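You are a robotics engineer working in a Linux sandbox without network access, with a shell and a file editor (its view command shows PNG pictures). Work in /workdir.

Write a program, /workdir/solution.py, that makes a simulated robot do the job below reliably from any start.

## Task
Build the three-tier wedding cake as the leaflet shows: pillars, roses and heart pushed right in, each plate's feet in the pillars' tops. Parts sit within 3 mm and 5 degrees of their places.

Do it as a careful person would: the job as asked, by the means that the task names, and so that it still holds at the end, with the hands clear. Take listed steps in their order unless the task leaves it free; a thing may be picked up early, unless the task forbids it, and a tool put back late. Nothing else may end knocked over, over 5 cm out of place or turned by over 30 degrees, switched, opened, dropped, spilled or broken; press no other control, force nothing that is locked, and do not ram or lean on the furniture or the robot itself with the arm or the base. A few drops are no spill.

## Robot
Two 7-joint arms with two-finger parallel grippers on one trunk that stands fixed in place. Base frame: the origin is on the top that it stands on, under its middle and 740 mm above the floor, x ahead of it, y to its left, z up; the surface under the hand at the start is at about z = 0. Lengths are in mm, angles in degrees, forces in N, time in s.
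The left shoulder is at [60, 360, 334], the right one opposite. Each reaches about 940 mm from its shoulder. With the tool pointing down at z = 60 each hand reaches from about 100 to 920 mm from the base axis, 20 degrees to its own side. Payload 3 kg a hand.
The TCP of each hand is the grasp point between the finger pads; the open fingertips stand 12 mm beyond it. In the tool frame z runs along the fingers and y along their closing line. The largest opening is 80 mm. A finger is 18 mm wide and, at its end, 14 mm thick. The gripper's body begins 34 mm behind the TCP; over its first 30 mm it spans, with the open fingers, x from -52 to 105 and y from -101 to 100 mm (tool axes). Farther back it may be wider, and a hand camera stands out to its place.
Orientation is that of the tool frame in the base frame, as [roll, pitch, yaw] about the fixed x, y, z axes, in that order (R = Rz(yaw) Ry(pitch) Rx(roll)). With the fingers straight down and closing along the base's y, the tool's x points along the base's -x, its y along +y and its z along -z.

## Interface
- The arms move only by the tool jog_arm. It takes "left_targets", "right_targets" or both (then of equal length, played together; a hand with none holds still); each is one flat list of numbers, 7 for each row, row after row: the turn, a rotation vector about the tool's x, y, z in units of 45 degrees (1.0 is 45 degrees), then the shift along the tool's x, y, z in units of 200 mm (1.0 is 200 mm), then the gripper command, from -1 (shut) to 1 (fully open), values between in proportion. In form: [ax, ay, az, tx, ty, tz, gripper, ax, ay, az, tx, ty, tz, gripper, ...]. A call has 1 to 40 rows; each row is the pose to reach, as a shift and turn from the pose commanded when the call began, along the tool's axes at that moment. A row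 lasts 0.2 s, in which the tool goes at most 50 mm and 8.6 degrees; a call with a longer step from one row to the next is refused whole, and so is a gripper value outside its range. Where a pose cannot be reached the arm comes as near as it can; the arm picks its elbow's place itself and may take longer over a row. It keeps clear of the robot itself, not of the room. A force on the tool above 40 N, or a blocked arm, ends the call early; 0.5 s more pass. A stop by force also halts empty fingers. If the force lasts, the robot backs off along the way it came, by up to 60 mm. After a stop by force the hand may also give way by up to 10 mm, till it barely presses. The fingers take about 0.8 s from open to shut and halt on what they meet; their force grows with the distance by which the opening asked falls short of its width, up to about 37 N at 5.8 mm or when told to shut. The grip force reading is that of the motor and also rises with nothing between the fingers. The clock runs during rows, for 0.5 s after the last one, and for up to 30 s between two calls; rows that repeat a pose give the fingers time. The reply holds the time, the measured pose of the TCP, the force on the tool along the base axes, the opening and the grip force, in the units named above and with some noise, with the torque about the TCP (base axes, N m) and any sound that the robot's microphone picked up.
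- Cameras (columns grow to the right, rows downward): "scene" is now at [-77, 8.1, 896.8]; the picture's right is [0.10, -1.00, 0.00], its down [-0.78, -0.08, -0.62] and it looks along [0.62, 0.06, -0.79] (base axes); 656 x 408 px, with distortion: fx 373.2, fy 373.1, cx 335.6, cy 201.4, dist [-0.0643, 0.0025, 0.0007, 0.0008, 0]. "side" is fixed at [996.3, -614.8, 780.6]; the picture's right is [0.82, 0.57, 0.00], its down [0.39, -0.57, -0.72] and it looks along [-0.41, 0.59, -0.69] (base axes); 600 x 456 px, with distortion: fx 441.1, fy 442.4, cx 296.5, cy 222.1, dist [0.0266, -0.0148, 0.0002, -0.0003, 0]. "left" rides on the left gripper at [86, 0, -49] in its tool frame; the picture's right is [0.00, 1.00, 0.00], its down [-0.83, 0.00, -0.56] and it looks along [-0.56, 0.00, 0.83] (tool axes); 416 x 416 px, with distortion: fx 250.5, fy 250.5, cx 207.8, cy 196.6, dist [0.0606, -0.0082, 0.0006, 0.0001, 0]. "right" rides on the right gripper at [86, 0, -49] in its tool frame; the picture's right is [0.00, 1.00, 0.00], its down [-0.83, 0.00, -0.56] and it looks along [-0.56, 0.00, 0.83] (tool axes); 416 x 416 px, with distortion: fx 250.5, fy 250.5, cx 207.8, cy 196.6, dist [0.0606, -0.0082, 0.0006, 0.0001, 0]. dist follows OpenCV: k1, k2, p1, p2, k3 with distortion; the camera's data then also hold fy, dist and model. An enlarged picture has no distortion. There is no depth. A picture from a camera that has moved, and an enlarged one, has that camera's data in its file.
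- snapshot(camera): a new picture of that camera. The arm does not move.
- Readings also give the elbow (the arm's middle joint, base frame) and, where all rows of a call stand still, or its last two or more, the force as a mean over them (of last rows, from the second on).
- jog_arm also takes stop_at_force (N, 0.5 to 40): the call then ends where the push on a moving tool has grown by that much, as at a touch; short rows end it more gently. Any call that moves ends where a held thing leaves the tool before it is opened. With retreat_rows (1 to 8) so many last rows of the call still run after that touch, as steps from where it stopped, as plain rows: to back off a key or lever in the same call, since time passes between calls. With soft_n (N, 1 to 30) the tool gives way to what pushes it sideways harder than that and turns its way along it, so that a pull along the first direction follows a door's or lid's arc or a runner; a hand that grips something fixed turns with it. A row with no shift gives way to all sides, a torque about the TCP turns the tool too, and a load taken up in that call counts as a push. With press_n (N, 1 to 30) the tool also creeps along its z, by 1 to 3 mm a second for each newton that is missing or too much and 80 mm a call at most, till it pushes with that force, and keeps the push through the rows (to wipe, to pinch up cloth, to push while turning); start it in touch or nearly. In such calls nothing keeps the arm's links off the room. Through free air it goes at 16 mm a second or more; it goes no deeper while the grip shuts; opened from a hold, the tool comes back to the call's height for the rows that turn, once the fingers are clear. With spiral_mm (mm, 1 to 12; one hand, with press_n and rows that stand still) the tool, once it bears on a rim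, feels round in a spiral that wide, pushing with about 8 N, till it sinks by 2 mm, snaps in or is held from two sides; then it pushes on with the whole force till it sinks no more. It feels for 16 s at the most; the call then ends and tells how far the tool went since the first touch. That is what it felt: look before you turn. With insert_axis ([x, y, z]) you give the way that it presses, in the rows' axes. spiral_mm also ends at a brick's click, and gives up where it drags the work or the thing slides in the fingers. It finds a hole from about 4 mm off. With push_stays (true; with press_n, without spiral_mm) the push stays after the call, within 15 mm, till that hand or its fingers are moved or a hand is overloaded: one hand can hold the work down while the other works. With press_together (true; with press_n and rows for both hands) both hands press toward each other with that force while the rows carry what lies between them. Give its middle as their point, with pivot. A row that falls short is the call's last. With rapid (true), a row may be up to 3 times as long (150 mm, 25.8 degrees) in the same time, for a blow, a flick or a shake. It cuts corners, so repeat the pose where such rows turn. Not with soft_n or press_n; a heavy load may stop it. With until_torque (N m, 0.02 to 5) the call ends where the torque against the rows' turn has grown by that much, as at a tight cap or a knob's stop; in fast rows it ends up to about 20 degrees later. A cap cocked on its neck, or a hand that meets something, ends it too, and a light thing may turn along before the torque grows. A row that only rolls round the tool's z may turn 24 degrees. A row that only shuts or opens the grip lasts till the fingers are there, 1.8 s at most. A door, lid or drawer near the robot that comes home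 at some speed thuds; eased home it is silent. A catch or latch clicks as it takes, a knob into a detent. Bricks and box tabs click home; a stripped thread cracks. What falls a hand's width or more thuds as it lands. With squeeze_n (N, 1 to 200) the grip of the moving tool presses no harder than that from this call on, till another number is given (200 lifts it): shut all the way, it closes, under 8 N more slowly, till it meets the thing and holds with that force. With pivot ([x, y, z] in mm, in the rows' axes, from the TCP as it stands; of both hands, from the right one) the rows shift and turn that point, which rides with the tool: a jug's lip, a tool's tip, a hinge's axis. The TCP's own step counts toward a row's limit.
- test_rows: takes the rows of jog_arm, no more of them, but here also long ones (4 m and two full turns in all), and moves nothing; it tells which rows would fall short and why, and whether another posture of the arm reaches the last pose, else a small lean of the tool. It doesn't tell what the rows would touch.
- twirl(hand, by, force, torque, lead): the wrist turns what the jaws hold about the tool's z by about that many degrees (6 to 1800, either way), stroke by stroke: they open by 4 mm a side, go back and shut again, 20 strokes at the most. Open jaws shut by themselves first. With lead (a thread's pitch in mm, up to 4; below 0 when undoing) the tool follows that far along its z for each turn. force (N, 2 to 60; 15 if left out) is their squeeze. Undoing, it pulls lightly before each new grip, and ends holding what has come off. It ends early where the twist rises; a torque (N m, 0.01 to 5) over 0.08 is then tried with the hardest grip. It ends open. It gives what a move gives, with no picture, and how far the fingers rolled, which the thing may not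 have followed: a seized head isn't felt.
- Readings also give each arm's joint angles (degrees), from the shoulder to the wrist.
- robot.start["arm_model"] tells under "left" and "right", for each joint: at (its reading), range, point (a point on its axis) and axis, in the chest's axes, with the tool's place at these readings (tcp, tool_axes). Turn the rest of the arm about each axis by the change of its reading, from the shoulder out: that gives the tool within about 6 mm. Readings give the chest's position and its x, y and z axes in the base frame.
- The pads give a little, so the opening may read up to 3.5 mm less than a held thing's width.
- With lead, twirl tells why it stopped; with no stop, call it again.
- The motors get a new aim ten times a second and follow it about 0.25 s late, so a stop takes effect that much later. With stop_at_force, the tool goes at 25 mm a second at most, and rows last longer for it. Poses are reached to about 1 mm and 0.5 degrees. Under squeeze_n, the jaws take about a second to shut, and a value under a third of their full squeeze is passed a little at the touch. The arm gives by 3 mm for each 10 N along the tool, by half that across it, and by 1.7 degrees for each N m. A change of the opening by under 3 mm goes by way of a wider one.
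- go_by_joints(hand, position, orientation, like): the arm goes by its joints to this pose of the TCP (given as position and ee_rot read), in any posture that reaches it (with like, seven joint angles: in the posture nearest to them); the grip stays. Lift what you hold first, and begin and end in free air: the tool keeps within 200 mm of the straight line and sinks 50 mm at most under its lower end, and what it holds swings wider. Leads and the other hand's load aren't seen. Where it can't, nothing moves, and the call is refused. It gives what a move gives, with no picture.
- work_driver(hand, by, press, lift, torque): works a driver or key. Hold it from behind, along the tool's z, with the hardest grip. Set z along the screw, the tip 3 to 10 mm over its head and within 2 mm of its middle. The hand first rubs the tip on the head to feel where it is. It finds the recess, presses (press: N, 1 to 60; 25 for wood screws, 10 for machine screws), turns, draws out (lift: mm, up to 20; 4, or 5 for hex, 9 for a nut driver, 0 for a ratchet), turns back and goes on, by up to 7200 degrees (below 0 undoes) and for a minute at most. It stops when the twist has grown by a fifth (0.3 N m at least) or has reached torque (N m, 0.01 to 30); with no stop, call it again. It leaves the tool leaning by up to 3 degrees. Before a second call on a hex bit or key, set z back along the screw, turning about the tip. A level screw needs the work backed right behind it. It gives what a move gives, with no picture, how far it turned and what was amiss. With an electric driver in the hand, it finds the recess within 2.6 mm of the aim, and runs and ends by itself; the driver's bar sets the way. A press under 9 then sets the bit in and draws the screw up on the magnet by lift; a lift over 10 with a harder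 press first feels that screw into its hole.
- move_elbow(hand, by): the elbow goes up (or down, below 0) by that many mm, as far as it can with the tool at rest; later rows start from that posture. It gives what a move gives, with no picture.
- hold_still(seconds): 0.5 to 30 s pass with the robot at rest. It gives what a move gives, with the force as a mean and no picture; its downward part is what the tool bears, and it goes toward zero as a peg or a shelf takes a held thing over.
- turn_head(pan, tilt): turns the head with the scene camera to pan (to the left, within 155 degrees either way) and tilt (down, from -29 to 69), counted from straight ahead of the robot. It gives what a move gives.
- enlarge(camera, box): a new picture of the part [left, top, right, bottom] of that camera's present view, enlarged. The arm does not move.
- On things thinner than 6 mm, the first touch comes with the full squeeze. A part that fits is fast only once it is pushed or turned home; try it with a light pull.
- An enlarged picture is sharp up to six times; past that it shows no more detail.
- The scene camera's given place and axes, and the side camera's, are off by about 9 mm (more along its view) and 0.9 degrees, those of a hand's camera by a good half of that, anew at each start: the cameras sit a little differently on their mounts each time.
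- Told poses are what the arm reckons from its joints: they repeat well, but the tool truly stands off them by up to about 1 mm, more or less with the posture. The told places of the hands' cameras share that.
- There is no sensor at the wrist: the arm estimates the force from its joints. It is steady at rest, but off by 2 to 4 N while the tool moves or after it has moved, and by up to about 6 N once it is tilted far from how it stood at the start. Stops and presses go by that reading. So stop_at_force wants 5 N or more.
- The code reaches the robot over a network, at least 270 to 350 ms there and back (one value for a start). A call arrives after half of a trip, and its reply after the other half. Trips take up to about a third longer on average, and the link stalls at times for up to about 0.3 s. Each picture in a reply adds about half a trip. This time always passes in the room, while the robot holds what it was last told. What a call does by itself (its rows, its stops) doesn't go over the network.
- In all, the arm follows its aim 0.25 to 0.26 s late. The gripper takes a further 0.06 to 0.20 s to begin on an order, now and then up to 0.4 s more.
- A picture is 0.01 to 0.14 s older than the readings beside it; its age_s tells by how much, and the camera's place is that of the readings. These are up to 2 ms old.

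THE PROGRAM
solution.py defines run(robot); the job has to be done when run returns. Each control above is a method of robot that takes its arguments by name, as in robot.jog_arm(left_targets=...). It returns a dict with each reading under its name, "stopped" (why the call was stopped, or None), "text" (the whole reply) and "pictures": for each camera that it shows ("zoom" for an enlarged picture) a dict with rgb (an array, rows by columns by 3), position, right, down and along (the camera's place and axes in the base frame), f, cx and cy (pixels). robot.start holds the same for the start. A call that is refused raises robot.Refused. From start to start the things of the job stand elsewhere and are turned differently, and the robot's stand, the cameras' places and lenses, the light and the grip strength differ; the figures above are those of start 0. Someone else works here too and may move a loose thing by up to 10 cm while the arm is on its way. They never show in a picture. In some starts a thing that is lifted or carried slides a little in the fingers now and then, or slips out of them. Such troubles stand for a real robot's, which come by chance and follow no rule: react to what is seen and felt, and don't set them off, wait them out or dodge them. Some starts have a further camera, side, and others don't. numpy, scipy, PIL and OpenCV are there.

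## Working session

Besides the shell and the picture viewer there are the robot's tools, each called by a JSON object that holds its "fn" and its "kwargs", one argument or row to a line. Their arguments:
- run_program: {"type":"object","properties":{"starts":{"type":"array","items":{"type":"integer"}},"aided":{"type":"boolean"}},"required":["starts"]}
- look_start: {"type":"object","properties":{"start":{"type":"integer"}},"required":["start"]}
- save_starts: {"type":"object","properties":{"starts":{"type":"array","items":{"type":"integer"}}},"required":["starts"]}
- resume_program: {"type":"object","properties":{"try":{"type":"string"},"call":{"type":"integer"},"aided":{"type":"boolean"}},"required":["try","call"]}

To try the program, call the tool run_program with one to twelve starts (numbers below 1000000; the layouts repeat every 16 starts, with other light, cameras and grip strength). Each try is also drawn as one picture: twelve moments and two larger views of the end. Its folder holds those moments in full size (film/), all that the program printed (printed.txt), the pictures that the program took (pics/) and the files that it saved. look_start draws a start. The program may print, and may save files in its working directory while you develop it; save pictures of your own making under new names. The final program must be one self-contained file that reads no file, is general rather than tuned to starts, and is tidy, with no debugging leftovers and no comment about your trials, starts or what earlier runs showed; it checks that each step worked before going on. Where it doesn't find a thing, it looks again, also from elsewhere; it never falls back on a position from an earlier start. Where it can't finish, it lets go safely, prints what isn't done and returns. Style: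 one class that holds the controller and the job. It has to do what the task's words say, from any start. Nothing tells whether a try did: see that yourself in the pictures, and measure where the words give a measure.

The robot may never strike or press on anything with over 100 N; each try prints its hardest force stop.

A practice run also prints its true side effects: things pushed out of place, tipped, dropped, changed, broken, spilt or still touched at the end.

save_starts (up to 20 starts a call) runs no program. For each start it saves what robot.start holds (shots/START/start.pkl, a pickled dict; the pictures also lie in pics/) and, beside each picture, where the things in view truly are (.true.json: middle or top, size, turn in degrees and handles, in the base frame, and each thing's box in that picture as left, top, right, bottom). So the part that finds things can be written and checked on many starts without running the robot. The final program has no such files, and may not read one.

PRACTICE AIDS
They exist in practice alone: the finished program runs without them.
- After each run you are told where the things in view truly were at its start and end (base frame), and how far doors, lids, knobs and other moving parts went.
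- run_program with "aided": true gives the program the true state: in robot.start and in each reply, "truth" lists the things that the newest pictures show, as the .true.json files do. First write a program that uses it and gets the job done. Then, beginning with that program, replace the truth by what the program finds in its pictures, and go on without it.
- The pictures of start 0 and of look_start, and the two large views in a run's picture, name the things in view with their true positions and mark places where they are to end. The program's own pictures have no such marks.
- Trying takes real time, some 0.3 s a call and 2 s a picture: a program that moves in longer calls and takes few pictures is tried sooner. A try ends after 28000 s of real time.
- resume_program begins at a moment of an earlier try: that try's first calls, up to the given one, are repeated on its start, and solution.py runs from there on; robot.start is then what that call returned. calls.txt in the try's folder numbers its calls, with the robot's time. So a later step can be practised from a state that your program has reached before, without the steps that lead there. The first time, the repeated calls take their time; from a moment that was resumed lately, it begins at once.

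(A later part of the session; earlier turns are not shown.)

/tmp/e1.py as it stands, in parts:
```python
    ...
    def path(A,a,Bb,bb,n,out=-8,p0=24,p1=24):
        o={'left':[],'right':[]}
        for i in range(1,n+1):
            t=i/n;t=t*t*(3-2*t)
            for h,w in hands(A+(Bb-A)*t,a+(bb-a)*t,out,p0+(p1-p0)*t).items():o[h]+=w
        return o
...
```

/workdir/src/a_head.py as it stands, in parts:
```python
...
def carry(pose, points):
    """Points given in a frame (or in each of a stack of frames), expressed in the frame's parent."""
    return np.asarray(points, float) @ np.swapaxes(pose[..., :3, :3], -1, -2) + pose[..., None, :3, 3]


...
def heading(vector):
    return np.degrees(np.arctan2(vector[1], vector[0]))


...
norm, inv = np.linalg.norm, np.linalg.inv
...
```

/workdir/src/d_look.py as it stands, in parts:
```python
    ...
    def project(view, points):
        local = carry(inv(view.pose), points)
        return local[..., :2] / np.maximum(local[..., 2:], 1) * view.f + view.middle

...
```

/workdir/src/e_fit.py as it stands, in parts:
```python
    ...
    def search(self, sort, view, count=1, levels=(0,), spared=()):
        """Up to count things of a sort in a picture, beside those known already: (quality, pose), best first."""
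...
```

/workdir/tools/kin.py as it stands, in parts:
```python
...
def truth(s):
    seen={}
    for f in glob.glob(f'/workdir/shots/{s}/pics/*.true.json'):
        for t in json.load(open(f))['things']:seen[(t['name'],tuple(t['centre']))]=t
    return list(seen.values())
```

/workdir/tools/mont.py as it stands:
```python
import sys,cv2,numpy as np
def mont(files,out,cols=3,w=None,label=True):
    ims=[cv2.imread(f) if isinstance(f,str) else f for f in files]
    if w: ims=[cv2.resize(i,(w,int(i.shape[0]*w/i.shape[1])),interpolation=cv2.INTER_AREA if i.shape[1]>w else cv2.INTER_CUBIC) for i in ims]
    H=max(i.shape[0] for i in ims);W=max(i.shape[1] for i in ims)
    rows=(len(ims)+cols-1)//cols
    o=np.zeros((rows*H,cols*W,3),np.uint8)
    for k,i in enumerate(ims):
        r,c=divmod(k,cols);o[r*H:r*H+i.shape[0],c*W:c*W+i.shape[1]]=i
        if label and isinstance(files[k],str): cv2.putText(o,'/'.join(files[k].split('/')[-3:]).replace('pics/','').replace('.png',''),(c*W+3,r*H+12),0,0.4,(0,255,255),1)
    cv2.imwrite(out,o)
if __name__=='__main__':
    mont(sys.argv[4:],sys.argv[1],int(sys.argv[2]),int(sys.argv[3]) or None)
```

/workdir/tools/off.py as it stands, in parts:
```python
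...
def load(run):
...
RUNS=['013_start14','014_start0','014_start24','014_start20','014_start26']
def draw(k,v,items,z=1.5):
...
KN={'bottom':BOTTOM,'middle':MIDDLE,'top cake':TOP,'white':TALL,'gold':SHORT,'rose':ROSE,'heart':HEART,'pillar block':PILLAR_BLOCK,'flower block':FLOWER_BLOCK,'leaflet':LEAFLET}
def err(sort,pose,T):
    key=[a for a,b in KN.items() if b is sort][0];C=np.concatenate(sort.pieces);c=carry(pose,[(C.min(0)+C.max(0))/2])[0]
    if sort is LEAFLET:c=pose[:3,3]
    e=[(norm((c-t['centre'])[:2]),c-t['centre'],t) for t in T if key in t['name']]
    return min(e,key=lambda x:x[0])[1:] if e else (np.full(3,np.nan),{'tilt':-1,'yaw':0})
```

```bash
cd /workdir; cat src/d_look.py src/e_fit.py
```

```text
    # ---------------------------------------------------------------- pictures

    def photo(self, hand, point=None, size=0):
        """A picture from a hand's camera: all that it sees, or a field size mm wide round a point."""
        arm = self.arms[hand]
        width = arm.camera["rgb"].shape[0]
        corner, side = np.zeros(2), width
        if point is not None:
            x, y, depth = carry(inv(self.tool(hand) @ arm.mount @ arm.skew), [point])[0]
            side = np.clip(size * arm.camera["f"] / depth, width / 6, width)
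            middle = np.array([x, y]) * arm.camera["f"] / depth + [arm.camera["cx"], arm.camera["cy"]]
            corner = np.clip(middle - side / 2, 0, width - side)
        picture = self.call("enlarge", camera=hand, box=[int(v) for v in (*corner, *corner + side)])["pictures"]["zoom"]
        told = np.eye(4)
        told[:3] = np.c_[picture["right"], picture["down"], picture["along"], picture["position"]]
        view = SimpleNamespace(hand=hand, told=told, rgb=picture["rgb"].astype(np.float32), told_f=picture["f"],
                               middle=np.array([picture["cx"], picture["cy"]]), maps={}, grippers=[
                solid for side in HANDS
                for solid in self.gripper_solids(self.tool(side), self.reading[side + "_finger_gap"])])
        return self.rectify(view)

    def rectify(self, view):
        """Gives a picture its camera's pose and focal length as far as they are calibrated."""
        arm = self.arms[view.hand]
        view.pose, view.f = moved(view.told @ arm.skew, arm.bias), view.told_f * arm.focus
        return view

    @staticmethod
    def project(view, points):
        local = carry(inv(view.pose), points)
        return local[..., :2] / np.maximum(local[..., 2:], 1) * view.f + view.middle

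    @staticmethod
    def unproject(view, pixels, z):
        """Where the rays through these pixels meet the level z."""
        rays = np.c_[(pixels - view.middle) / view.f, np.ones(len(pixels))] @ view.pose[:3, :3].T
        return view.pose[:3, 3] + rays * ((z - view.pose[2, 3]) / np.minimum(rays[:, 2:], -1e-3))

    @staticmethod
    def sample(image, pixels, outside=0):
        flat = pixels.reshape(-1, pixels.shape[-2], 2).astype(np.float32)
        values = cv2.remap(image, flat, None, cv2.INTER_LINEAR, borderValue=(outside,) * 4)
        return values.reshape(pixels.shape[:-1] + image.shape[2:])

    def viewpoints(self, hand, point, slants, ranges, solids, yaws=range(0, 360, 30), near=25):
        """Options for looking at a point, slanted from the vertical by so much, with nothing in the line of sight."""
        arm, options = self.arms[hand], []
        for (i, slant), (j, reach), yaw in product(enumerate(slants), enumerate(ranges), yaws):
            lens = frame(point, yaw + 90, 0, 180 - slant) @ frame((0, 0, -reach))
            sight = np.linspace(point, lens[:3, 3], int(reach / 10))[int(near / 10):-3]
            if self.clearance(np.c_[sight, np.linspace(0, 4, len(sight))], solids, enough=1) > 0:
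                pose = lens @ inv(arm.mount @ arm.skew)
                options.append(SimpleNamespace(path=[pose], yaw=yaw, cost=12 * (i + j) + self.effort(hand, pose)))
        return options

    def look(self, hand, point, size, slants=(34, 20, 48), ranges=(230, 290), at=None, **more):
        """Brings a hand's camera to bear on a point (of the thing at) and takes a picture."""
        options = self.viewpoints(hand, point, slants, ranges, self.obstacles(at), **more)
        option = next(self.plan(hand, options, self.obstacles(), spare=25), None)
        if option is None:
            raise Setback(f"the {hand} camera cannot look at {np.round(point)}")
        self.go(hand, option)
        return self.photo(hand, point, size)

    # ---------------------------------------------------------------- holes and the cameras' calibration

    def holes(self, view, z):
        """The round dark holes in bright level surfaces at the height z: rows of x, y, z and radius."""
        grey = cv2.GaussianBlur(view.rgb.mean(2), (0, 0), 0.7)
        scale = view.f / norm(self.unproject(view, np.array([grey.shape]) / 2, z)[0] - view.pose[:3, 3])
        ground = cv2.morphologyEx(grey, cv2.MORPH_CLOSE, np.ones((int(12 * scale) * 2 + 3,) * 2, np.uint8))
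        shade = grey / (ground + 1)
        count, labels, stats, _ = cv2.connectedComponentsWithStats((shade < 0.75).astype(np.uint8))
        spokes, found = ring(1, 32), []
        for label in np.nonzero((stats[:, 4] > 6) & (stats[:, 4] < 500 * scale ** 2))[0]:
            rows, columns = np.nonzero(labels == label)
            points = self.unproject(view, np.c_[columns, rows], z)
            centre = points.mean(0)
            spread = np.sqrt(np.maximum(np.linalg.eigvalsh(np.cov(points[:, :2].T)), 0)) * 2
            radius = spread.mean()
            if shade[rows, columns].min() > 0.5 or spread[0] < 0.7 * spread[1] or not 2.5 < radius < 11:
                continue
            for _ in range(2):
                steps = np.linspace(radius - 2 - 1 / scale, radius + 2 + 2 / scale, 80)
                values = self.sample(grey, self.project(view, centre + spokes[:, None] * steps[:, None]))
                outer = values[:, -8:].mean(1, keepdims=True)
                radii = steps[-1 - np.argmax(values[:, ::-1] < 0.8 * outer, 1)]
                terms = np.c_[spokes[:, :2], np.ones(len(spokes))]
                *shift, radius = circle = np.linalg.lstsq(terms, radii, rcond=None)[0]
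                centre[:2] += shift
            if np.std(radii - terms @ circle) < 0.3 + 0.3 / scale and outer.min() > 0.7 * outer.max():
                found.append([*centre, radius])
        return np.array(found).reshape(-1, 4)

    @staticmethod
    def triangle(holes, radius, tolerance=0.08):
        """The frame of three big holes that lie evenly round a circle, with x to the one nearest the robot."""
        best, pose = tolerance, None
        for three in combinations(holes[holes[:, 3] > 6, :3], 3):
            centre = np.mean(three, 0)
            arms = (three - centre)[:, :2] @ [1, 1j]
            error = np.abs(np.abs(arms) / radius - 1).max()
            if error < best:
                best, pose = error, frame(centre, 180 + wrap(np.angle((arms ** 3).sum(), deg=True) / 3 - 180, 120))
        return pose

    def calibrate(self, hand, tier):
        """Finds how the camera really sits on the hand from several views of the bottom tier's six holes."""
        arm, sightings = self.arms[hand], []
        pattern = np.r_[ring(BOTTOM.holes, 3), ring(ROSE_CIRCLE, 3, start=60)]
        bearing = heading(tier.pose[:3, 3] - arm.points[1])
        for turn, slant, reach in (-140, 22, 300), (-80, 42, 230), (-10, 45, 300), (25, 15, 220), (85, 30, 260):
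            yaws = bearing + SIDE[hand] * turn + np.array([-12, 0, 12])
            try:
                view = self.look(hand, tier.pose[:3, 3], 215, (slant, 34), (reach, 320), tier, yaws=yaws)
            except Setback:
                continue
            holes = self.holes(view, BOTTOM.top)
            pose = self.triangle(holes, BOTTOM.holes)
            if pose is not None:
                tier.pose = pose
                gaps = norm(carry(pose, pattern)[:, None] - holes[:, :3], axis=2)
                seen = gaps.min(1) < 5
                sightings.append((view, pattern[seen], self.project(view, holes[gaps.argmin(1)[seen], :3])))
        if len(sightings) < 4:
            raise Setback("the bottom tier's holes were not seen often enough")

        def misfit(x):
            arm.skew, arm.focus, errors = twist(x[:6]), 1 + x[6] / 100, [x[:7] / [60, 60, 60, 6, 6, 6, 6]]
            for view, points, pixels in sightings:
                seen = self.project(self.rectify(view), carry(frame(x[7:10], x[10]), points))
                errors.append((seen - pixels).ravel() * 250 / view.f)
            return np.concatenate(errors)

        arm.bias = np.zeros(3)
        start = np.r_[np.zeros(7), tier.pose[:3, 3], 180 + wrap(heading(tier.pose[:3, 0]) - 180, 120)]
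        result = least_squares(misfit, start, loss="soft_l1", f_scale=0.3)
        error = np.sqrt(np.mean(misfit(result.x) ** 2))
        self.note("calibrated", hand, result.x, error, len(sightings), [len(s[1]) for s in sightings])
        if error > 0.6:
            arm.skew, arm.focus = np.eye(4), 1.0
            raise Setback(f"the {hand} camera's views of the bottom tier do not agree")
        spots = carry(tier.pose, np.r_[ring(25, 24), ring(65, 24)])
        icing = np.concatenate([self.sample(view.rgb, self.project(view, spots)) for view, _, _ in sightings])
        arm.icing = np.log(icing[icing.max(1) <= min(245, np.median(icing.max(1)))] + 4).mean(0)
        return frame(result.x[7:10], result.x[10])

    # ---------------------------------------------------------------- finding shapes in pictures

    @staticmethod
    def solids(thing):
        into = inv(thing.pose)
        return [SimpleNamespace(**{**vars(solid), "into": solid.into @ into}) for solid in thing.kind.solids]

    def colour(self, view, name):
        """How much each pixel has the named colour, from 0 to 1, judged against the cake's icing."""
        if name not in view.maps:
            light = np.log(cv2.GaussianBlur(view.rgb, (0, 0), 0.8) + 4) - self.arms[view.hand].icing
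            red, blue = light[..., 0] - light[..., 1], light[..., 2] - light[..., 1]
            margins = {
                "table": [(blue - red - 0.24) / 0.1],
                "pale": [(0.24 - blue + red) / 0.1, (0.1 - red) / 0.08, (blue + 0.12) / 0.08, (light[..., 1] + 0.65) / 0.25],
                "wood": [(red - 0.11) / 0.08, (-0.12 - blue) / 0.1, (red + 0.52 * blue) / 0.05],
                "gold": [(-0.2 - blue) / 0.16, (-0.5 * blue - red) / 0.05, (red + 0.02) / 0.05],
                "rose": [np.maximum(np.minimum(red - 0.42, blue), np.minimum(-0.03 - red, -0.1 - blue)) / 0.15]}[name]
            view.maps[name] = np.clip(np.min(margins, 0) + 0.5, 0, 1).astype(np.float32)
        return view.maps[name]

    def edges(self, view, name, blur):
        """At one scale: the picture's gradient tensor, and the gradient of the named colour."""
        def slopes(image):
            image = cv2.GaussianBlur(image, (0, 0), blur) * (blur * 2.5 / 8)
            return cv2.Sobel(image, -1, 1, 0), cv2.Sobel(image, -1, 0, 1)

        if blur not in view.maps:
            x, y = slopes(np.log(view.rgb + 25))
            view.maps[blur] = np.dstack([(x * x).sum(2), (x * y).sum(2), (y * y).sum(2)])
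        if (name, blur) not in view.maps:
            view.maps[name, blur] = np.dstack(slopes(self.colour(view, name)))
        return view.maps[blur], view.maps[name, blur]

    def visible(self, view, points, solids):
        """Which points lie inside the picture with nothing in front of them."""
        pixels = self.project(view, points)
        seen = ((pixels > 3) & (pixels < view.rgb.shape[0] - 4)).all(1)
        rays = view.pose[:3, 3] - points
        reach = norm(rays, axis=1).min()
        steps = np.r_[1.5, np.arange(5, 40, 5), np.arange(40, reach - 35, 9)][:, None, None]
        sight = points + steps * rays / norm(rays, axis=1, keepdims=True)
        bundle = sight.mean(1)
        girth = norm(sight - bundle[:, None], axis=2).max(1)
        for solid in solids + view.grippers:
            near = distance(solid, bundle) < girth
            if near.any():
                seen &= distance(solid, sight[near].reshape(-1, 3)).reshape(-1, len(points)).min(0) > 0
        return seen

    def outline(self, view, sort, pose, solids):
        """Visible points on a thing's outline, in its own frame, with their outward normals in the picture."""
        marks = [mark for mark in sort.marks if carry(inv(pose), [view.pose[:3, 3]])[0, 2] > mark[0, 2] + 30]
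        hulls = []
        for piece in sort.pieces + marks:
            pixels = self.project(view, carry(pose, piece))
            order = cv2.convexHull(pixels.astype(np.float32), returnPoints=False)[:, 0]
            order = np.r_[order, order[0]]
            along = np.diff(pixels[order], axis=0)
            normals = along[:, ::-1] * (1, -1) / (norm(along, axis=1, keepdims=True) + 1e-9)
            hulls.append((piece[order], np.r_[0, np.cumsum(norm(along, axis=1))], normals,
                          (normals * pixels[order[:-1]]).sum(1)))
        spacing = sum(hull[1][-1] for hull in hulls) / 220
        points, outward = [], []
        for i, (corners, lengths, normals, _) in enumerate(hulls):
            stations = np.arange(spacing / 2, lengths[-1], spacing)
            spots = np.column_stack([np.interp(stations, lengths, column) for column in corners.T])
            normals = normals[np.searchsorted(lengths, stations) - 1]
            beyond = self.project(view, carry(pose, spots)) + 0.7 * normals
            free = np.ones(len(spots), bool)
            for j, hull in enumerate(hulls[:len(sort.pieces)]):
                if j != i and i < len(sort.pieces):
                    free &= (beyond @ hull[2].T - hull[3]).max(1) > 0
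            points.append(spots[free])
            outward.append(normals[free] * (1 if i < len(sort.pieces) else -1))
        points, outward = np.concatenate(points), np.concatenate(outward)
        seen = self.visible(view, carry(pose, points), solids)
        return points[seen], outward[seen]

    def match(self, view, sort, poses, outline, blur):
        """How well the outline lies on edges of the picture, for each of the poses."""
        points, (x, y) = outline[0], outline[1].T
        pixels = self.project(view, carry(poses, points))
        tensor, slope = (self.sample(image, pixels) for image in self.edges(view, sort.colour, blur))
        across = tensor[..., 0] * x * x + 2 * tensor[..., 1] * x * y + tensor[..., 2] * y * y
        across, along = np.sqrt(np.abs([across, tensor[..., 0] + tensor[..., 2] - across]))
        edge = across / (across + 0.15) - along / (along + 0.15)
        return (edge - 0.5 * (slope[..., 0] * x + slope[..., 1] * y)).mean(-1)

    def fit(self, sort, pose, views, spread, solids, axes=np.eye(4), rounds=10):
        """The pose near the given one at which a thing's outline suits the pictures best, and how well it does.

        spread says by how much the pose may be off: three shifts and three turns, in the given axes.
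        """
        pivot = axes.copy()
        pivot[:3, 3] = carry(pose, [sort.middle])[0]
        local, spread = inv(pivot) @ pose, np.array(spread, float)
        mean, shape = np.zeros(6), np.eye(6)
        for step in range(rounds):
            if step % 3 == 0:
                outlines = [self.outline(view, sort, pivot @ twist(mean * spread) @ local, solids) for view in views]
                seen = [(view, outline) for view, outline in zip(views, outlines) if len(outline[0]) > 15]
                if not seen:
                    return pose, 0.0
            trials = mean + self.random.standard_normal((300 if step < 2 else 120, 6)) @ shape.T
            poses = pivot @ twist(trials * spread) @ local
            scores = -0.002 * (trials ** 2).sum(1)
            for view, outline in seen:
                scatter = np.median(self.project(view, carry(poses[:30], outline[0][::8])).std(0).max(1))
                blur = 2 ** int(np.clip(np.log2(scatter + 1e-9) - 0.5, 0, 3))
                scores += self.match(view, sort, poses, outline, blur) / len(seen)
            best = trials[np.argsort(-scores)[:16]]
            mean = best.mean(0)
            shape = np.linalg.cholesky(0.9 * np.cov(best.T) + 0.2 * shape @ shape.T + 1e-9 * np.eye(6))
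        pose = pivot @ twist(mean * spread) @ local
        return pose, self.quality(sort, pose, views, solids)

    def quality(self, sort, pose, views, solids):
        """How surely the pictures show the thing at this pose: near 0 for not at all, over 0.4 for plainly."""
        marks = []
        for view in views:
            outline, core = self.outline(view, sort, pose, solids), carry(pose, sort.core)
            core = core[self.visible(view, core, solids)]
            if len(outline[0]) > 15 and len(core) > 5:
                filled = self.sample(self.colour(view, sort.colour), self.project(view, core)).mean()
                marks.append(self.match(view, sort, pose[None], outline, 1.5)[0] * min(1, filled / 0.7))
        return float(np.mean(marks)) if marks else 0.0

    def search(self, sort, view, count=1, levels=(0,), spared=()):
        """Up to count things of a sort in a picture, beside those known already: (quality, pose), best first."""
        solids = self.obstacles(*spared)[2:]
        mask = self.colour(view, sort.colour)
        scale = view.f / (view.pose[2, 3] - 40)
        stride = max(1, int(sort.width * scale / 7))
        pixels = np.argwhere(cv2.blur(mask, (stride, stride))[::stride, ::stride] > 0.4)[:, ::-1] * stride
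        small = cv2.resize(mask, None, fx=0.25, fy=0.25, interpolation=cv2.INTER_AREA)
        standout = mask - 0.8 * cv2.resize(cv2.GaussianBlur(small, (0, 0), 0.1 * sort.width * scale), mask.shape)
        guesses = []
        for level, stance in product(levels, sort.stances if len(pixels) else []):
            middle = carry(stance, [sort.middle])[0]
            shifts = self.unproject(view, pixels, middle[2] + level) - middle
            shifts = shifts[(np.abs(shifts[:, :2] + middle[:2] - (560, 40)) < (400, 640)).all(1)]
            spots = shifts + middle
            for solid in solids:
                free = distance(solid, spots) > 0
                shifts, spots = shifts[free], spots[free]
            if len(shifts):
                scores = self.sample(standout, self.project(view, carry(stance, sort.core) + shifts[:, None])).mean(1)
                guesses += [(scores[i], moved(stance, shifts[i])) for i in np.argsort(-scores)[:25] if scores[i] > 0.1]
        tried, found = [], []
        for _, pose in sorted(guesses, key=lambda guess: -guess[0]):
            spot = carry(pose, [sort.middle])[0]
            if len(tried) < 4 * count + 2 and not any(
                    norm(spot - other) < 0.8 * sort.width and pose[:3, 2] @ axis > 0.5 for other, axis in tried):
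                tried.append((spot, pose[:3, 2]))
                size, lying = 2 + sort.width / 14, pose[2, 2] < 0.7
                turn = 6 * (lying or len(sort.stances) > 1 and not np.allclose(sort.stances[1][:3, :3], np.eye(3)))
                found.append(self.fit(sort, pose, [view], (size, size, 0, 0, 0, turn), solids, rounds=7)[::-1])
        kept = []
        for mark, pose in sorted(found, key=lambda entry: -entry[0]):
            pixel = self.project(view, carry(pose, [sort.middle]))
            if all(norm(pixel - self.project(view, carry(other, sort.core)), axis=1).min() > 0.4 * sort.width * scale
                   for _, other in kept):
                kept.append((mark, pose))
        return kept[:count]
```

```bash
cd /workdir; cat tools/e2.py tools/off.py tools/fake.py; cat /tmp/t1.py
```

```text
    def note(self,*a):
        print('%.0f'%self.reading['time_s'],*[np.round(x,2) if isinstance(x,(np.ndarray,float)) else x for x in a])
    def solids(self,thing): return thing.solids
    def experiment(self):
        import pickle,time
        np.set_printoptions(suppress=True,linewidth=200)
        views=[];photo=self.photo;tag=['']
        def logged(*a,**k):
            v=photo(*a,**k);v.tag=tag[0];v.tool=self.tool(v.hand);views.append(v);return v
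        self.photo=logged
        self.things=[SimpleNamespace(solids=[box(frame((500,0,55)),(500,700,55)),box(frame((200,-150,140)),(200,450,140))])]
        t=time.time()
        try:
            tag[0]='survey'
            for hand,P in (('left',(620,300,0)),('right',(620,-200,0))):
                v=self.look(hand,np.array(P),2000,(0,12),(470,),self.things[0]);self.note(hand,self.joints(hand),time.time()-t)
            v2=self.photo('right',(720,-230,40),400)
            tag[0]='leaf';self.look('right',np.array((370,-200,80)),2000,(25,10),(430,),self.things[0],yaws=(120,150,180,210,240))
            B=[t for t in self.robot.start['truth'] if 'bottom' in t['name']]
            tier=self.things[0];tier.pose=frame((615,B[0]['centre'][1] if B else 70,88),180)
            tag[0]='cal';pose={}
            for hand in ('right','left'):
                pose[hand]=self.calibrate(hand,tier) if type(self.robot).__name__!='Fake' else tier.pose;self.note(time.time()-t)
            for hand in HANDS:
                self.arms[hand].bias=np.r_[(pose['left'][:2,3]+pose['right'][:2,3])/2,88]-pose[hand][:3,3];self.arms[hand].aim=moved(self.arms[hand].aim,self.arms[hand].bias)
            tag[0]='close';T=self.robot.start['truth']
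            P=[t for t in T if 'pillar' in t['name'] and 'block' not in t['name']];P.sort(key=lambda t:-t['tilt']-(t['foot_top_z'][0]<1))
            pick=[[t for t in P if c in t['name']][:1] for c in('white','gold')]+[[t for t in T if c in t['name']][:1] for c in('rose','heart','top cake','middle')]
            for t in sum(pick,[]):
                hand='left' if t['centre'][1]>50 else 'right';tag[0]=t['name']
                self.look(hand,np.array(t['centre'])+[0,0,10],210 if 'cake' in t['name'] else 150,(34,48) if t['tilt']<30 else (20,34),at=self.things[0])
        except Setback as e: print('SETBACK',e)
        finally:
            for v in views: self.rectify(v);v.rgb=v.rgb.astype(np.uint8)
            pickle.dump(dict(views=views,arms=self.arms,truth=self.robot.start['truth']),open('log.pkl','wb'))

def run(robot):
    CakeBuilder(robot).experiment()
"""offline access to logged views"""
import sys,pickle,glob,numpy as np,cv2,time
from types import SimpleNamespace
sys.path.insert(0,'/workdir/tools')
from mont import mont
np.set_printoptions(suppress=True,linewidth=200,precision=2)
src=''.join(open(f).read() for f in sorted(glob.glob('/workdir/src/[a-y]_*.py')))
exec(src)
CakeBuilder.note=lambda s,*a:None
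def load(run):
    L=pickle.load(open(f'/workdir/runs/{run}/log.pkl','rb'));n=int(run.split('start')[1])%16
    k=CakeBuilder(SimpleNamespace(start=pickle.load(open(f'/workdir/shots/{n}/start.pkl','rb'))))
    for h in HANDS:vars(k.arms[h]).update(vars(L['arms'][h]))
    for v in L['views']:v.rgb=v.rgb.astype(np.float32);v.maps={}
    for v in L['views']:
        if not hasattr(v,'grippers'):v.grippers=k.gripper_solids(moved(v.tool,k.arms[v.hand].bias*(v.tag in('survey','leaf','cal'))),80)
    if hasattr(L['arms']['left'],'tint'):
      for h in HANDS:
        c=np.concatenate([k.sample(v.rgb,k.project(v,np.r_[ring(25,24,88),ring(65,24,88,7)]+[615,k.unproject(v,np.array([[208,208.]]),88)[0,1],0])) for v in L['views'] if v.hand==h and v.tag=='cal'])
        k.arms[h].icing=np.log(c[c.max(1)<=min(245,np.median(c.max(1)))]+4).mean(0)
    import kin
    return k,L['views'],kin.truth(n)
RUNS=['013_start14','014_start0','014_start24','014_start20','014_start26']

def draw(k,v,items,z=1.5):
    im=cv2.resize(v.rgb.astype(np.uint8)[:,:,::-1],None,fx=z,fy=z,interpolation=cv2.INTER_CUBIC)
    for sort,pose,label,solids in items:
        p,n=k.outline(v,sort,pose,solids)
        if len(p)==0:continue
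        u=(k.project(v,carry(pose,p))+0.5)*z-0.5
        for x,y in u:im[int(round(y)),int(round(x))]=(0,255,0) if z<2 else (255,0,255)
        if label:cv2.putText(im,label,tuple(u.max(0).astype(int)),0,0.4,(0,255,255))
    return im
KN={'bottom':BOTTOM,'middle':MIDDLE,'top cake':TOP,'white':TALL,'gold':SHORT,'rose':ROSE,'heart':HEART,'pillar block':PILLAR_BLOCK,'flower block':FLOWER_BLOCK,'leaflet':LEAFLET}
def err(sort,pose,T):
    key=[a for a,b in KN.items() if b is sort][0];C=np.concatenate(sort.pieces);c=carry(pose,[(C.min(0)+C.max(0))/2])[0]
    if sort is LEAFLET:c=pose[:3,3]
    e=[(norm((c-t['centre'])[:2]),c-t['centre'],t) for t in T if key in t['name']]
    return min(e,key=lambda x:x[0])[1:] if e else (np.full(3,np.nan),{'tilt':-1,'yaw':0})
"""kinematic stand-in for the robot, to shake out bugs before a real try"""
import pickle,sys,numpy as np,runpy
from scipy.spatial.transform import Rotation as Rot
sys.path.insert(0,'/workdir/tools')
from kin import truth
class Fake:
    class Refused(Exception):pass
    def __init__(s,n,M):
        s.M=M;s.start=pickle.load(open(f'/workdir/shots/{n}/start.pkl','rb'));s.start['truth']=truth(n);s.r=dict(s.start);s.k=M['CakeBuilder'](s);s.cmd={h:s.k.tool(h) for h in('left','right')};s.n=0
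    def put(s,h,P,q=None):
        q=s.k.inverse(h,P,np.array(s.r[h+'_joint angles'] if q is None else q,float))
        if q is None:print('   fake: row falls short',h,P[:3,3].round());return
        s.cmd[h]=P;s.r[h+'_joint angles']=q.tolist();s.r[h+'_position']=P[:3,3].tolist();s.r[h+'_ee_rot']=Rot.from_matrix(P[:3,:3]).as_euler('xyz',degrees=True).tolist()
    def jog_arm(s,**k):
        s.r=dict(s.r);s.n+=1
        for h in('left','right'):
            if h+'_targets' in k:
                R=np.array(k[h+'_targets']).reshape(-1,7);assert len(R)<=40;P0=s.cmd[h];last=P0
                for r in R:
                    P=P0@s.M['twist'](np.r_[r[3:6]*200,r[:3]*45]);d,a=s.M['apart'](last,P);assert d<50 and a<8.6,(d,a);last=P;s.put(h,P)
                s.r[h+'_finger_gap']=(r[6]+1)*40
        s.r['time_s']+=0.9+0.2*len(R);return s.r
    def go_by_joints(s,hand,position,orientation,like):
        s.r=dict(s.r);print('   fake: go_by_joints',hand,np.round(s.r[hand+'_joint angles']),np.round(like));s.put(hand,s.M['frame'](position,*orientation[::-1]),like);s.r['time_s']+=3;return s.r
    def enlarge(s,camera,box):
        C=s.cmd[camera]@s.k.arms[camera].mount;c=s.start['pictures'][camera];z=416/(box[2]-box[0])
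        return dict(pictures=dict(zoom=dict(rgb=np.full((416,416,3),100,np.uint8),position=C[:3,3],right=C[:3,0],down=C[:3,1],along=C[:3,2],f=c['f']*z,cx=(c['cx']-box[0])*z,cy=(c['cy']-box[1])*z)))
if __name__=='__main__':
    M=runpy.run_path('/workdir/solution.py');M['run'](Fake(int(sys.argv[1]),M))
from off import *
ims=[]
for run in RUNS:
    k,V,T=load(run);items={i:[] for i in range(4)};print(run)
    for sort,i,n in((BOTTOM,1,1),(MIDDLE,0,1),(LEAFLET,3,1),(TOP,1,1),(PILLAR_BLOCK,1,1),(FLOWER_BLOCK,0,1),(ROSE,0,3),(HEART,0,1),(TALL,1,3),(SHORT,1,3)):
        t=time.time();F=k.search(sort,V[i],n+1);t=time.time()-t;o=[]
        for j,(q,pose) in enumerate(F):
            e,tr=err(sort,pose,T);o.append('%.2f e%.0f%s'%(q,norm(e[:2]),'' if (pose[2,2]>.7)==(tr['tilt']<30) else '!'))
            if j<n:items[i].append((sort,pose,'%.2f'%q,k.obstacles()[2:]))
        for q,pose in F[:n]:k.things.append(SimpleNamespace(kind=sort,pose=pose))
        print('   %-13s %.1fs'%(sort.name,t),o)
    if len(ims)<6:ims+=[draw(k,V[i],items[i],1.25) for i in(0,1,3)]
mont(ims,'/tmp/m.png',3)
```

```bash
cd /workdir; PYTHONPATH=$PYTHONPATH:tools python3 /tmp/t1.py; cat tools/kin.py | head -40; python3 -c "
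import sys;sys.path.insert(0,'tools');import kin
for t in kin.truth(14):print(t)"
```

```text
013_start14
   bottom tier   0.1s ['0.78 enan', '0.26 enan']
   middle tier   0.1s ['0.81 e3', '0.14 e385']
   leaflet       0.2s ['0.57 e326', '0.15 e233']
   top tier      0.1s ['0.83 e0', '0.49 e338']
   pillar block  0.1s ['0.65 e2']
   flower block  0.2s ['0.55 enan', '0.01 enan']
   rose          0.2s ['0.82 e1', '0.82 e1', '0.77 e1']
   heart         0.2s ['0.58 e9', '0.07 e531!']
   tall pillar   2.7s ['0.73 e2', '0.71 e2', '0.49 e366', '0.45 e200!']
   short pillar  0.4s ['0.59 e0', '0.54 e1', '0.48 e1']
014_start0
   bottom tier   0.1s ['0.85 e1', '0.16 e507']
   middle tier   0.1s ['0.87 e2', '0.22 e490']
   leaflet       0.3s ['0.59 e691', '0.58 e1']
   top tier      0.1s ['0.87 e1', '0.43 e198']
   pillar block  0.1s ['0.66 e7']
   flower block  0.3s ['0.65 enan', '0.01 enan']
   rose          0.1s ['0.81 e1', '0.78 e1', '0.78 e1', '0.00 e467!']
   heart         0.1s ['0.56 e11']
   tall pillar   2.5s ['0.76 e3', '0.69 e3', '0.68 e3', '0.50 e269!']
   short pillar  0.4s ['0.58 e1', '0.58 e1', '0.55 e1', '0.00 e48!']
014_start24
   bottom tier   0.1s ['0.79 e3', '0.34 e478']
   middle tier   0.1s ['0.81 e2']
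   leaflet       0.2s ['0.57 e345', '0.56 e3']
   top tier      0.1s ['0.83 e3', '0.44 e219']
   pillar block  0.1s ['0.69 e1']
   flower block  0.3s ['0.55 enan', '0.00 enan']
   rose          0.2s ['0.82 e1', '0.78 e2', '0.75 e1']
   heart         0.2s ['0.62 e13', '0.40 e431']
   tall pillar   2.5s ['0.78 e0', '0.70 e1', '0.65 e1', '0.57 e302!']
   short pillar  0.5s ['0.62 e2', '0.61 e2', '0.54 e1']
014_start20
   bottom tier   0.1s ['0.76 e2', '0.28 e548']
   middle tier   0.1s ['0.73 e2', '0.27 e463']
   leaflet       0.2s ['0.44 e265', '0.41 e3']
   top tier      0.1s ['0.79 e1', '0.28 e197']
   pillar block  0.1s ['0.64 enan']
   flower block  0.3s ['0.48 enan', '0.04 enan']
   rose          0.2s ['0.80 e1', '0.79 e1', '0.76 e1']
   heart         0.2s ['0.61 e15']
   tall pillar   2.8s ['0.81 e2', '0.73 e2', '0.67 e5', '0.54 e198!']
   short pillar  0.5s ['0.60 e1', '0.60 e1', '0.59 e1']
014_start26
   bottom tier   0.1s ['0.86 enan', '0.25 enan']
   middle tier   0.1s ['0.78 e1', '0.20 e381']
   leaflet       0.2s ['0.38 e19', '0.27 e555']
   top tier      0.1s ['0.86 e1', '0.36 e206']
   pillar block  0.1s ['0.63 e5']
   flower block  0.2s ['0.62 enan']
   rose          0.2s ['0.82 e1', '0.76 e1', '0.76 e0']
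   heart         0.1s ['0.55 e10']
   tall pillar   2.3s ['0.79 e1', '0.72 e1', '0.71 e4', '0.53 e281']
   short pillar  0.4s ['0.62 e2', '0.60 e1', '0.58 e1']
import numpy as np, pickle, json, glob
from scipy.spatial.transform import Rotation as Rot
from base import Rz,Ry,Rx,DOWN
def rod(v):
    import cv2
    return cv2.Rodrigues(np.asarray(v,float))[0]
def rv(R):
    return Rot.from_matrix(R).as_rotvec()
class Arm:
    def __init__(s,st,h):
        m=st['arm_model'][h];s.at=np.array(m['at']);s.rng=np.array(m['range']);c=np.array(st['chest position'])
        s.pt=np.array(m['point'])+c;s.ax=np.array(m['axis']);s.ax/=np.linalg.norm(s.ax,axis=1)[:,None];s.tcp=np.array(m['tcp'])+c;s.R=np.array(m['tool_axes']).T
    def fk(s,q):
        R=np.eye(3);t=np.zeros(3);P=[];A=[]
        for p,a,d in zip(s.pt,s.ax,np.radians(q-s.at)):
            P.append(R@p+t);A.append(R@a);S=rod(a*d);t=t+R@(p-S@p);R=R@S
        return R@s.tcp+t,R@s.R,np.array(P),np.array(A)
    def ik(s,p,R,q0,rest=None):
        q=np.array(q0,float);rest=np.array([0,10,0,110,0,70,-45.]) if rest is None else rest
        lo,hi=s.rng[:,0]+4,s.rng[:,1]-4
        for it in range(60):
            t,Q,P,A=s.fk(q);e=np.r_[(p-t)/300,rv(R@Q.T)]
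            J=np.r_[np.cross(A,t-P).T/300,A.T]
            Ji=J.T@np.linalg.inv(J@J.T+1e-3*np.eye(6))
            pull=np.radians(rest-q)*[.3,0,1,0,.5,0,0]+np.radians(np.clip(lo+20-q,0,None)-np.clip(q-hi+20,0,None))*3
            d=Ji@e+(pull-Ji@J@pull)*(0.3 if it<40 else 0)
            d=np.degrees(d);d*=min(1,20/max(np.abs(d).max(),1e-9));q=np.clip(q+d,lo,hi)
            if np.abs(d).max()<0.1 and np.linalg.norm(e)<2e-3:break
        return q if np.linalg.norm(e)<5e-3 else None
    def solve(s,p,R):
        best=None
        az=np.degrees(np.arctan2(p[1]-s.pt[0][1],p[0]-60))*np.sign(s.ax[0][2])
        for q7 in(-45,60,-150):
            q=s.ik(p,R,[az,10,0,110,0,70,q7])
            if q is not None: return q
def boxpts(lo,hi,sp=10):
    ax=[np.linspace(a,b,max(2,int(np.ceil((b-a)/sp))+1)) for a,b in zip(lo,hi)]
    G=np.stack(np.meshgrid(*ax,indexing='ij'),-1).reshape(-1,3)
    return G[((G==lo)|(G==hi)).any(1)]
BODY=np.concatenate([boxpts(np.array(a),np.array(b),sp) for a,b,sp in [((-21,-100,-50),(21,100,-34),10),((-30,-103,-110),(30,103,-55),15),((-53,-19,-84),(-29,19,-44),10),((72,-16,-84),(108,16,-48),10),((-42,-42,-185),(42,42,-110),20),((-30,-98,-160),(30,98,-110),25)]])
{'name': 'middle cake tier', 'centre': [551.0, 288.0, 62.0], 'size': [158.0, 158.0, 66.0], 'yaw': 108.0, 'tilt': 0, 'foot_top_z': [29.0, 95.0], 'box': [-13, 144, 73, 234]}
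{'name': 'top cake tier', 'centre': [559.0, -233.0, 57.0], 'size': [106.0, 106.0, 56.0], 'yaw': 93.0, 'tilt': 0, 'foot_top_z': [29.0, 85.0]}
{'name': 'heart topper', 'centre': [709.0, 430.0, 60.0], 'size': [48.0, 16.0, 75.0], 'yaw': 99.0, 'tilt': 0, 'foot_top_z': [22.0, 97.0], 'box': [103, 248, 128, 271]}
{'name': 'tall white pillar', 'centre': [741.0, -316.0, 56.0], 'size': [26.0, 26.0, 96.0], 'yaw': 123.0, 'tilt': 3, 'foot_top_z': [7.0, 104.0]}
{'name': 'short gold pillar', 'centre': [747.0, -372.0, 13.0], 'size': [26.0, 26.0, 73.0], 'yaw': -25.0, 'tilt': 93, 'foot_top_z': [-6.0, 32.0]}
{'name': 'sugar rose', 'centre': [739.0, 240.0, 47.0], 'size': [32.0, 32.0, 49.0], 'yaw': 99.0, 'tilt': 0, 'foot_top_z': [22.0, 71.0], 'box': [19, 259, 40, 275]}
{'name': 'tall white pillar', 'centre': [705.0, -220.0, 56.0], 'size': [26.0, 26.0, 96.0], 'yaw': 110.0, 'tilt': 0, 'foot_top_z': [8.0, 104.0]}
{'name': 'short gold pillar', 'centre': [761.0, -199.0, 53.0], 'size': [26.0, 26.0, 73.0], 'yaw': 110.0, 'tilt': 0, 'foot_top_z': [16.0, 89.0]}
{'name': 'sugar rose', 'centre': [729.0, 304.0, 47.0], 'size': [32.0, 32.0, 49.0], 'yaw': 99.0, 'tilt': 0, 'foot_top_z': [22.0, 71.0], 'box': [50, 255, 69, 271]}
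{'name': 'tall white pillar', 'centre': [580.0, -130.0, 13.0], 'size': [26.0, 26.0, 96.0], 'yaw': -138.0, 'tilt': 92, 'foot_top_z': [-6.0, 31.0]}
{'name': 'short gold pillar', 'centre': [677.0, -78.0, 18.0], 'size': [26.0, 26.0, 73.0], 'yaw': -164.0, 'tilt': 67, 'foot_top_z': [-11.0, 46.0]}
{'name': 'sugar rose', 'centre': [719.0, 367.0, 47.0], 'size': [32.0, 32.0, 49.0], 'yaw': 99.0, 'tilt': 0, 'foot_top_z': [22.0, 71.0], 'box': [80, 251, 98, 267]}
{'name': 'wedding cake leaflet', 'centre': [331.0, -134.0, 133.0], 'size': [420.0, 193.0, 265.0], 'yaw': 104.0, 'tilt': 0, 'foot_top_z': [0.0, 265.0]}
{'name': 'narrow wooden riser', 'centre': [559.0, -233.0, 18.0], 'size': [78.0, 78.0, 36.0], 'yaw': 93.0, 'tilt': 0, 'foot_top_z': [0.0, 36.0]}
{'name': 'pillar block', 'centre': [733.0, -209.0, 22.0], 'size': [190.0, 110.0, 44.0], 'yaw': 110.0, 'tilt': 0, 'foot_top_z': [0.0, 44.0]}
```

View /workdir/start0/pics/000_scene.png

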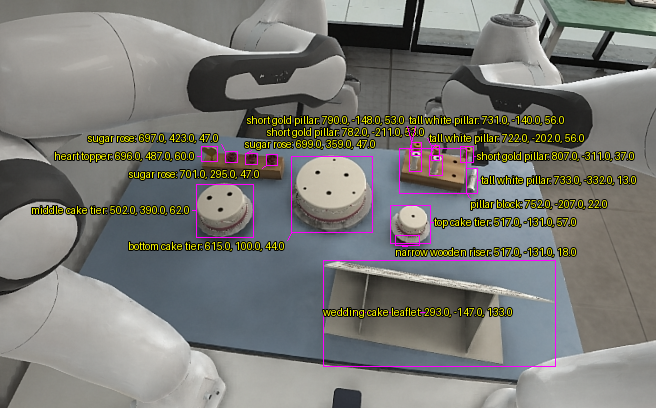

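View /tmp/m.png

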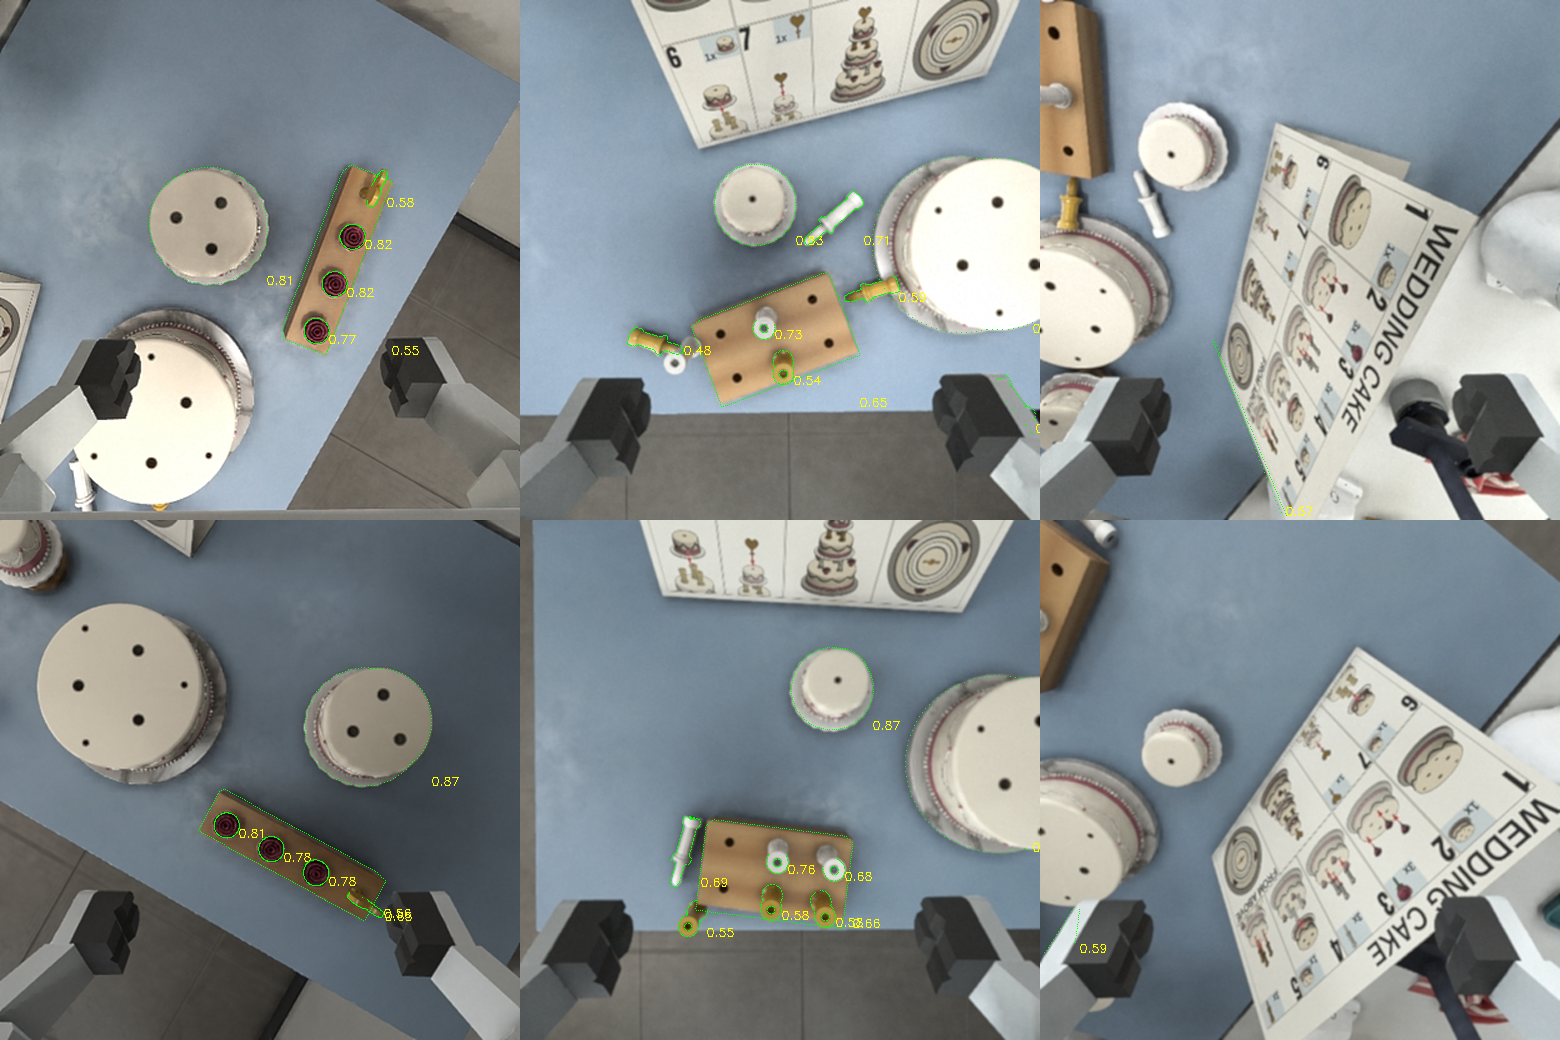

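```bash
cd /workdir; python3 - <<'E'
import sys;sys.path.insert(0,'tools');import kin
for n in range(16):
    T=kin.truth(n);s=''
    for key in('leaflet','bottom','middle','top cake','pillar block','heart'):
        t=[t for t in T if key in t['name']]
        s+=' %s '%key[:4]+(str([int(x) for x in t[0]['centre'][:2]]+[int(t[0]['yaw'])]) if t else '?')
    print(n,s)
E
sed -n 40,80p tools/kin.py
```

```text
0  leaf [293, -147, 86] bott [615, 100, 90] midd [502, 390, 110] top  [517, -131, 102] pill [752, -207, 82] hear [696, 487, 92]
1  leaf [341, -340, 87] bott [615, 50, 90] midd [520, 293, 89] top  [547, -233, 123] pill ? hear [768, 461, 96]
2  leaf [340, -152, 92] bott [615, 50, 90] midd [496, 309, 96] top  [524, -166, 97] pill [715, -203, 69] hear [739, 471, 102]
3  leaf [347, -290, 93] bott [615, 50, 90] midd [506, 318, 68] top  [545, -232, 62] pill [711, -223, 107] hear [699, 470, 92]
4  leaf [362, -259, 91] bott [615, 100, 90] midd [519, 349, 124] top  [579, -197, 90] pill ? hear [701, 542, 98]
5  leaf ? bott [615, 50, 90] midd [566, 319, 83] top  [588, -172, 82] pill ? hear [705, 456, 99]
6  leaf [295, -197, 99] bott [615, 50, 90] midd [533, 310, 106] top  [534, -223, 86] pill ? hear [749, 473, 94]
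7  leaf [319, -296, 90] bott [615, 50, 90] midd [485, 344, 117] top  [562, -177, 74] pill ? hear [717, 446, 109]
8  leaf [288, -122, 89] bott [615, 100, 90] midd [496, 347, 116] top  [513, -114, 81] pill [715, -158, 76] hear [731, 495, 87]
9  leaf [353, -82, 96] bott [615, 150, 90] midd [456, 402, 83] top  [542, -102, 93] pill [694, -185, 93] hear [772, 517, 73]
10  leaf [354, -341, 100] bott ? midd [537, 271, 93] top  [581, -233, 95] pill [754, -230, 95] hear [753, 420, 81]
11  leaf ? bott [615, 50, 90] midd [516, 309, 68] top  [560, -247, 82] pill [692, -261, 90] hear [755, 444, 83]
12  leaf [345, -254, 96] bott [615, 0, 90] midd [521, 244, 89] top  [577, -229, 105] pill ? hear [736, 381, 103]
13  leaf [335, -253, 100] bott [615, 0, 90] midd [458, 263, 60] top  [575, -278, 100] pill ? hear [732, 401, 90]
14  leaf [331, -134, 104] bott ? midd [551, 288, 108] top  [559, -233, 93] pill [733, -209, 110] hear [709, 430, 99]
15  leaf [312, -283, 78] bott [615, 50, 90] midd [591, 292, 93] top  [545, -184, 76] pill ? hear [794, 409, 93]
BODY=np.concatenate([boxpts(np.array(a),np.array(b),sp) for a,b,sp in [((-21,-100,-50),(21,100,-34),10),((-30,-103,-110),(30,103,-55),15),((-53,-19,-84),(-29,19,-44),10),((72,-16,-84),(108,16,-48),10),((-42,-42,-185),(42,42,-110),20),((-30,-98,-160),(30,98,-110),25)]])
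def fingers(g):
    f=np.r_[boxpts(np.array([-9,0,-6]),np.array([9,14,12]),6),boxpts(np.array([-10,10,-34]),np.array([10,25,-20]),7)]+[0,g/2,0]
    return np.r_[f,f*[1,-1,1]]
def sd(P,ob):
    if ob[0]=='c':
        _,x,y,r,z0,z1=ob;d=np.c_[np.hypot(P[:,0]-x,P[:,1]-y)-r,np.abs(P[:,2]-(z0+z1)/2)-(z1-z0)/2]
    else:
        _,c,R,h=ob;d=np.abs((P-c)@R)-h
    return np.linalg.norm(np.maximum(d,0),axis=1)+np.minimum(d.max(1),0)
def links(arm,q):
    t,R,P,A=arm.fk(q);side=A[5]*np.sign(-arm.pt[0][1]);f=A[4]*np.sign(A[4]@(P[3]-P[4]))
    S=[np.r_[P[4]+f*d+side*o,r] for d,o,r in[(0,-10,50),(0,40,48),(0,88,48),(50,100,42),(100,100,42),(150,75,45),(200,35,55),(250,0,62),(310,0,62),(380,0,65)]]
    S+=[np.r_[t-R[:,2]*k,50] for k in(165,205,245)]
    return np.array(S)
def truth(s):
    seen={}
    for f in glob.glob(f'/workdir/shots/{s}/pics/*.true.json'):
        for t in json.load(open(f))['things']:seen[(t['name'],tuple(t['centre']))]=t
    return list(seen.values())
```

```bash
cd /workdir; cat > /tmp/t2.py <<'E'
from off import *
ims=[]
for run in RUNS[1:3]+RUNS[:1]:
    k,V,T=load(run);print(run)
    for v in V:
        key=[a for a in KN if a in v.tag]
        if not key or v.tag=='leaf':continue
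        sort=KN[key[0]]
        if sort is MIDDLE: continue
        F=k.search(sort,v,3)
        F.sort(key=lambda f:norm(k.project(v,carry(f[1],[sort.middle]))-208))
        if not F: print('none',v.tag);continue
        q,pose=F[0]
        pose,q2=k.fit(sort,pose,[v],(2,2,2 if pose[2,2]<.7 else 0,0,0,8),[],rounds=12)
        e,tr=err(sort,pose,T);print(v.tag,'%.2f %.2f'%(q,q2),e,pose[:3,3],heading(pose[:3,0]),tr['yaw'],tr['tilt'])
        im=draw(k,v,[(sort,pose,'',[])],2.0)
        c=k.project(v,carry(pose,[sort.middle]))[0]*2;c=np.clip(c,200,632).astype(int)
        ims.append(im[c[1]-200:c[1]+200,c[0]-200:c[0]+200])
mont(ims,'/tmp/m.png',5)
E
PYTHONPATH=$PYTHONPATH:tools python3 /tmp/t2.py
```

```text
014_start0
tall white pillar 0.78 0.79 [-0.46 -0.7   1.24] [ 778.66 -345.99   15.08] -106.06827521746673 -105.0 91
short gold pillar 0.53 0.53 [ 0.77 -0.5  -0.5 ] [ 807.77 -311.5     0.  ] -6.284362561103254 -36.0 0
sugar rose 0.40 0.41 [-0.91 -0.29 -0.5 ] [700.09 294.71  22.  ] 11.911841263588865 92.0 0
heart topper 0.38 0.41 [  7.56  10.22 -22.5 ] [703.56 497.22   0.  ] 95.11514709912316 92.0 0
top cake tier 0.69 0.69 [ 0.88 -0.92  3.5 ] [ 517.88 -131.92   85.  ] -179.53480268435962 102.0 0
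014_start24
tall white pillar 0.54 0.57 [ 5.28  2.35 -8.  ] [ 676.28 -209.65    0.  ] 3.4486610017960087 76.0 0
short gold pillar 0.78 0.79 [-0.35  1.19 -1.71] [725.12 -11.3   11.93] 166.47948540335938 161.0 91
sugar rose 0.43 0.43 [-0.11 -0.64 -0.5 ] [721.89 302.36  22.  ] 8.325444342179118 87.0 0
heart topper 0.40 0.40 [ 12.47   5.4  -22.5 ] [743.47 500.4    0.  ] 92.5451149205657 87.0 0
top cake tier 0.70 0.70 [-0.33  0.22  3.5 ] [ 512.67 -113.78   85.  ] 179.67375172438713 81.0 0
013_start14
tall white pillar 0.86 0.89 [-1.71 -0.41  2.55] [ 609.84 -166.57   16.39] -138.88897425431762 -138.0 92
short gold pillar 0.69 0.69 [-0.91  0.72 -0.56] [ 757.88 -336.74   13.08] -18.844031125367938 -25.0 93
sugar rose 0.43 0.43 [-0.63  0.39 -0.5 ] [738.37 240.39  22.  ] 1.1266206400695395 99.0 0
heart topper 0.34 0.35 [ 11.76   4.74 -22.5 ] [720.76 434.74   0.  ] 103.92609069420247 99.0 0
top cake tier 0.70 0.71 [-0.07 -0.06  3.5 ] [ 558.93 -233.06   85.  ] -179.68345850236818 93.0 0
```

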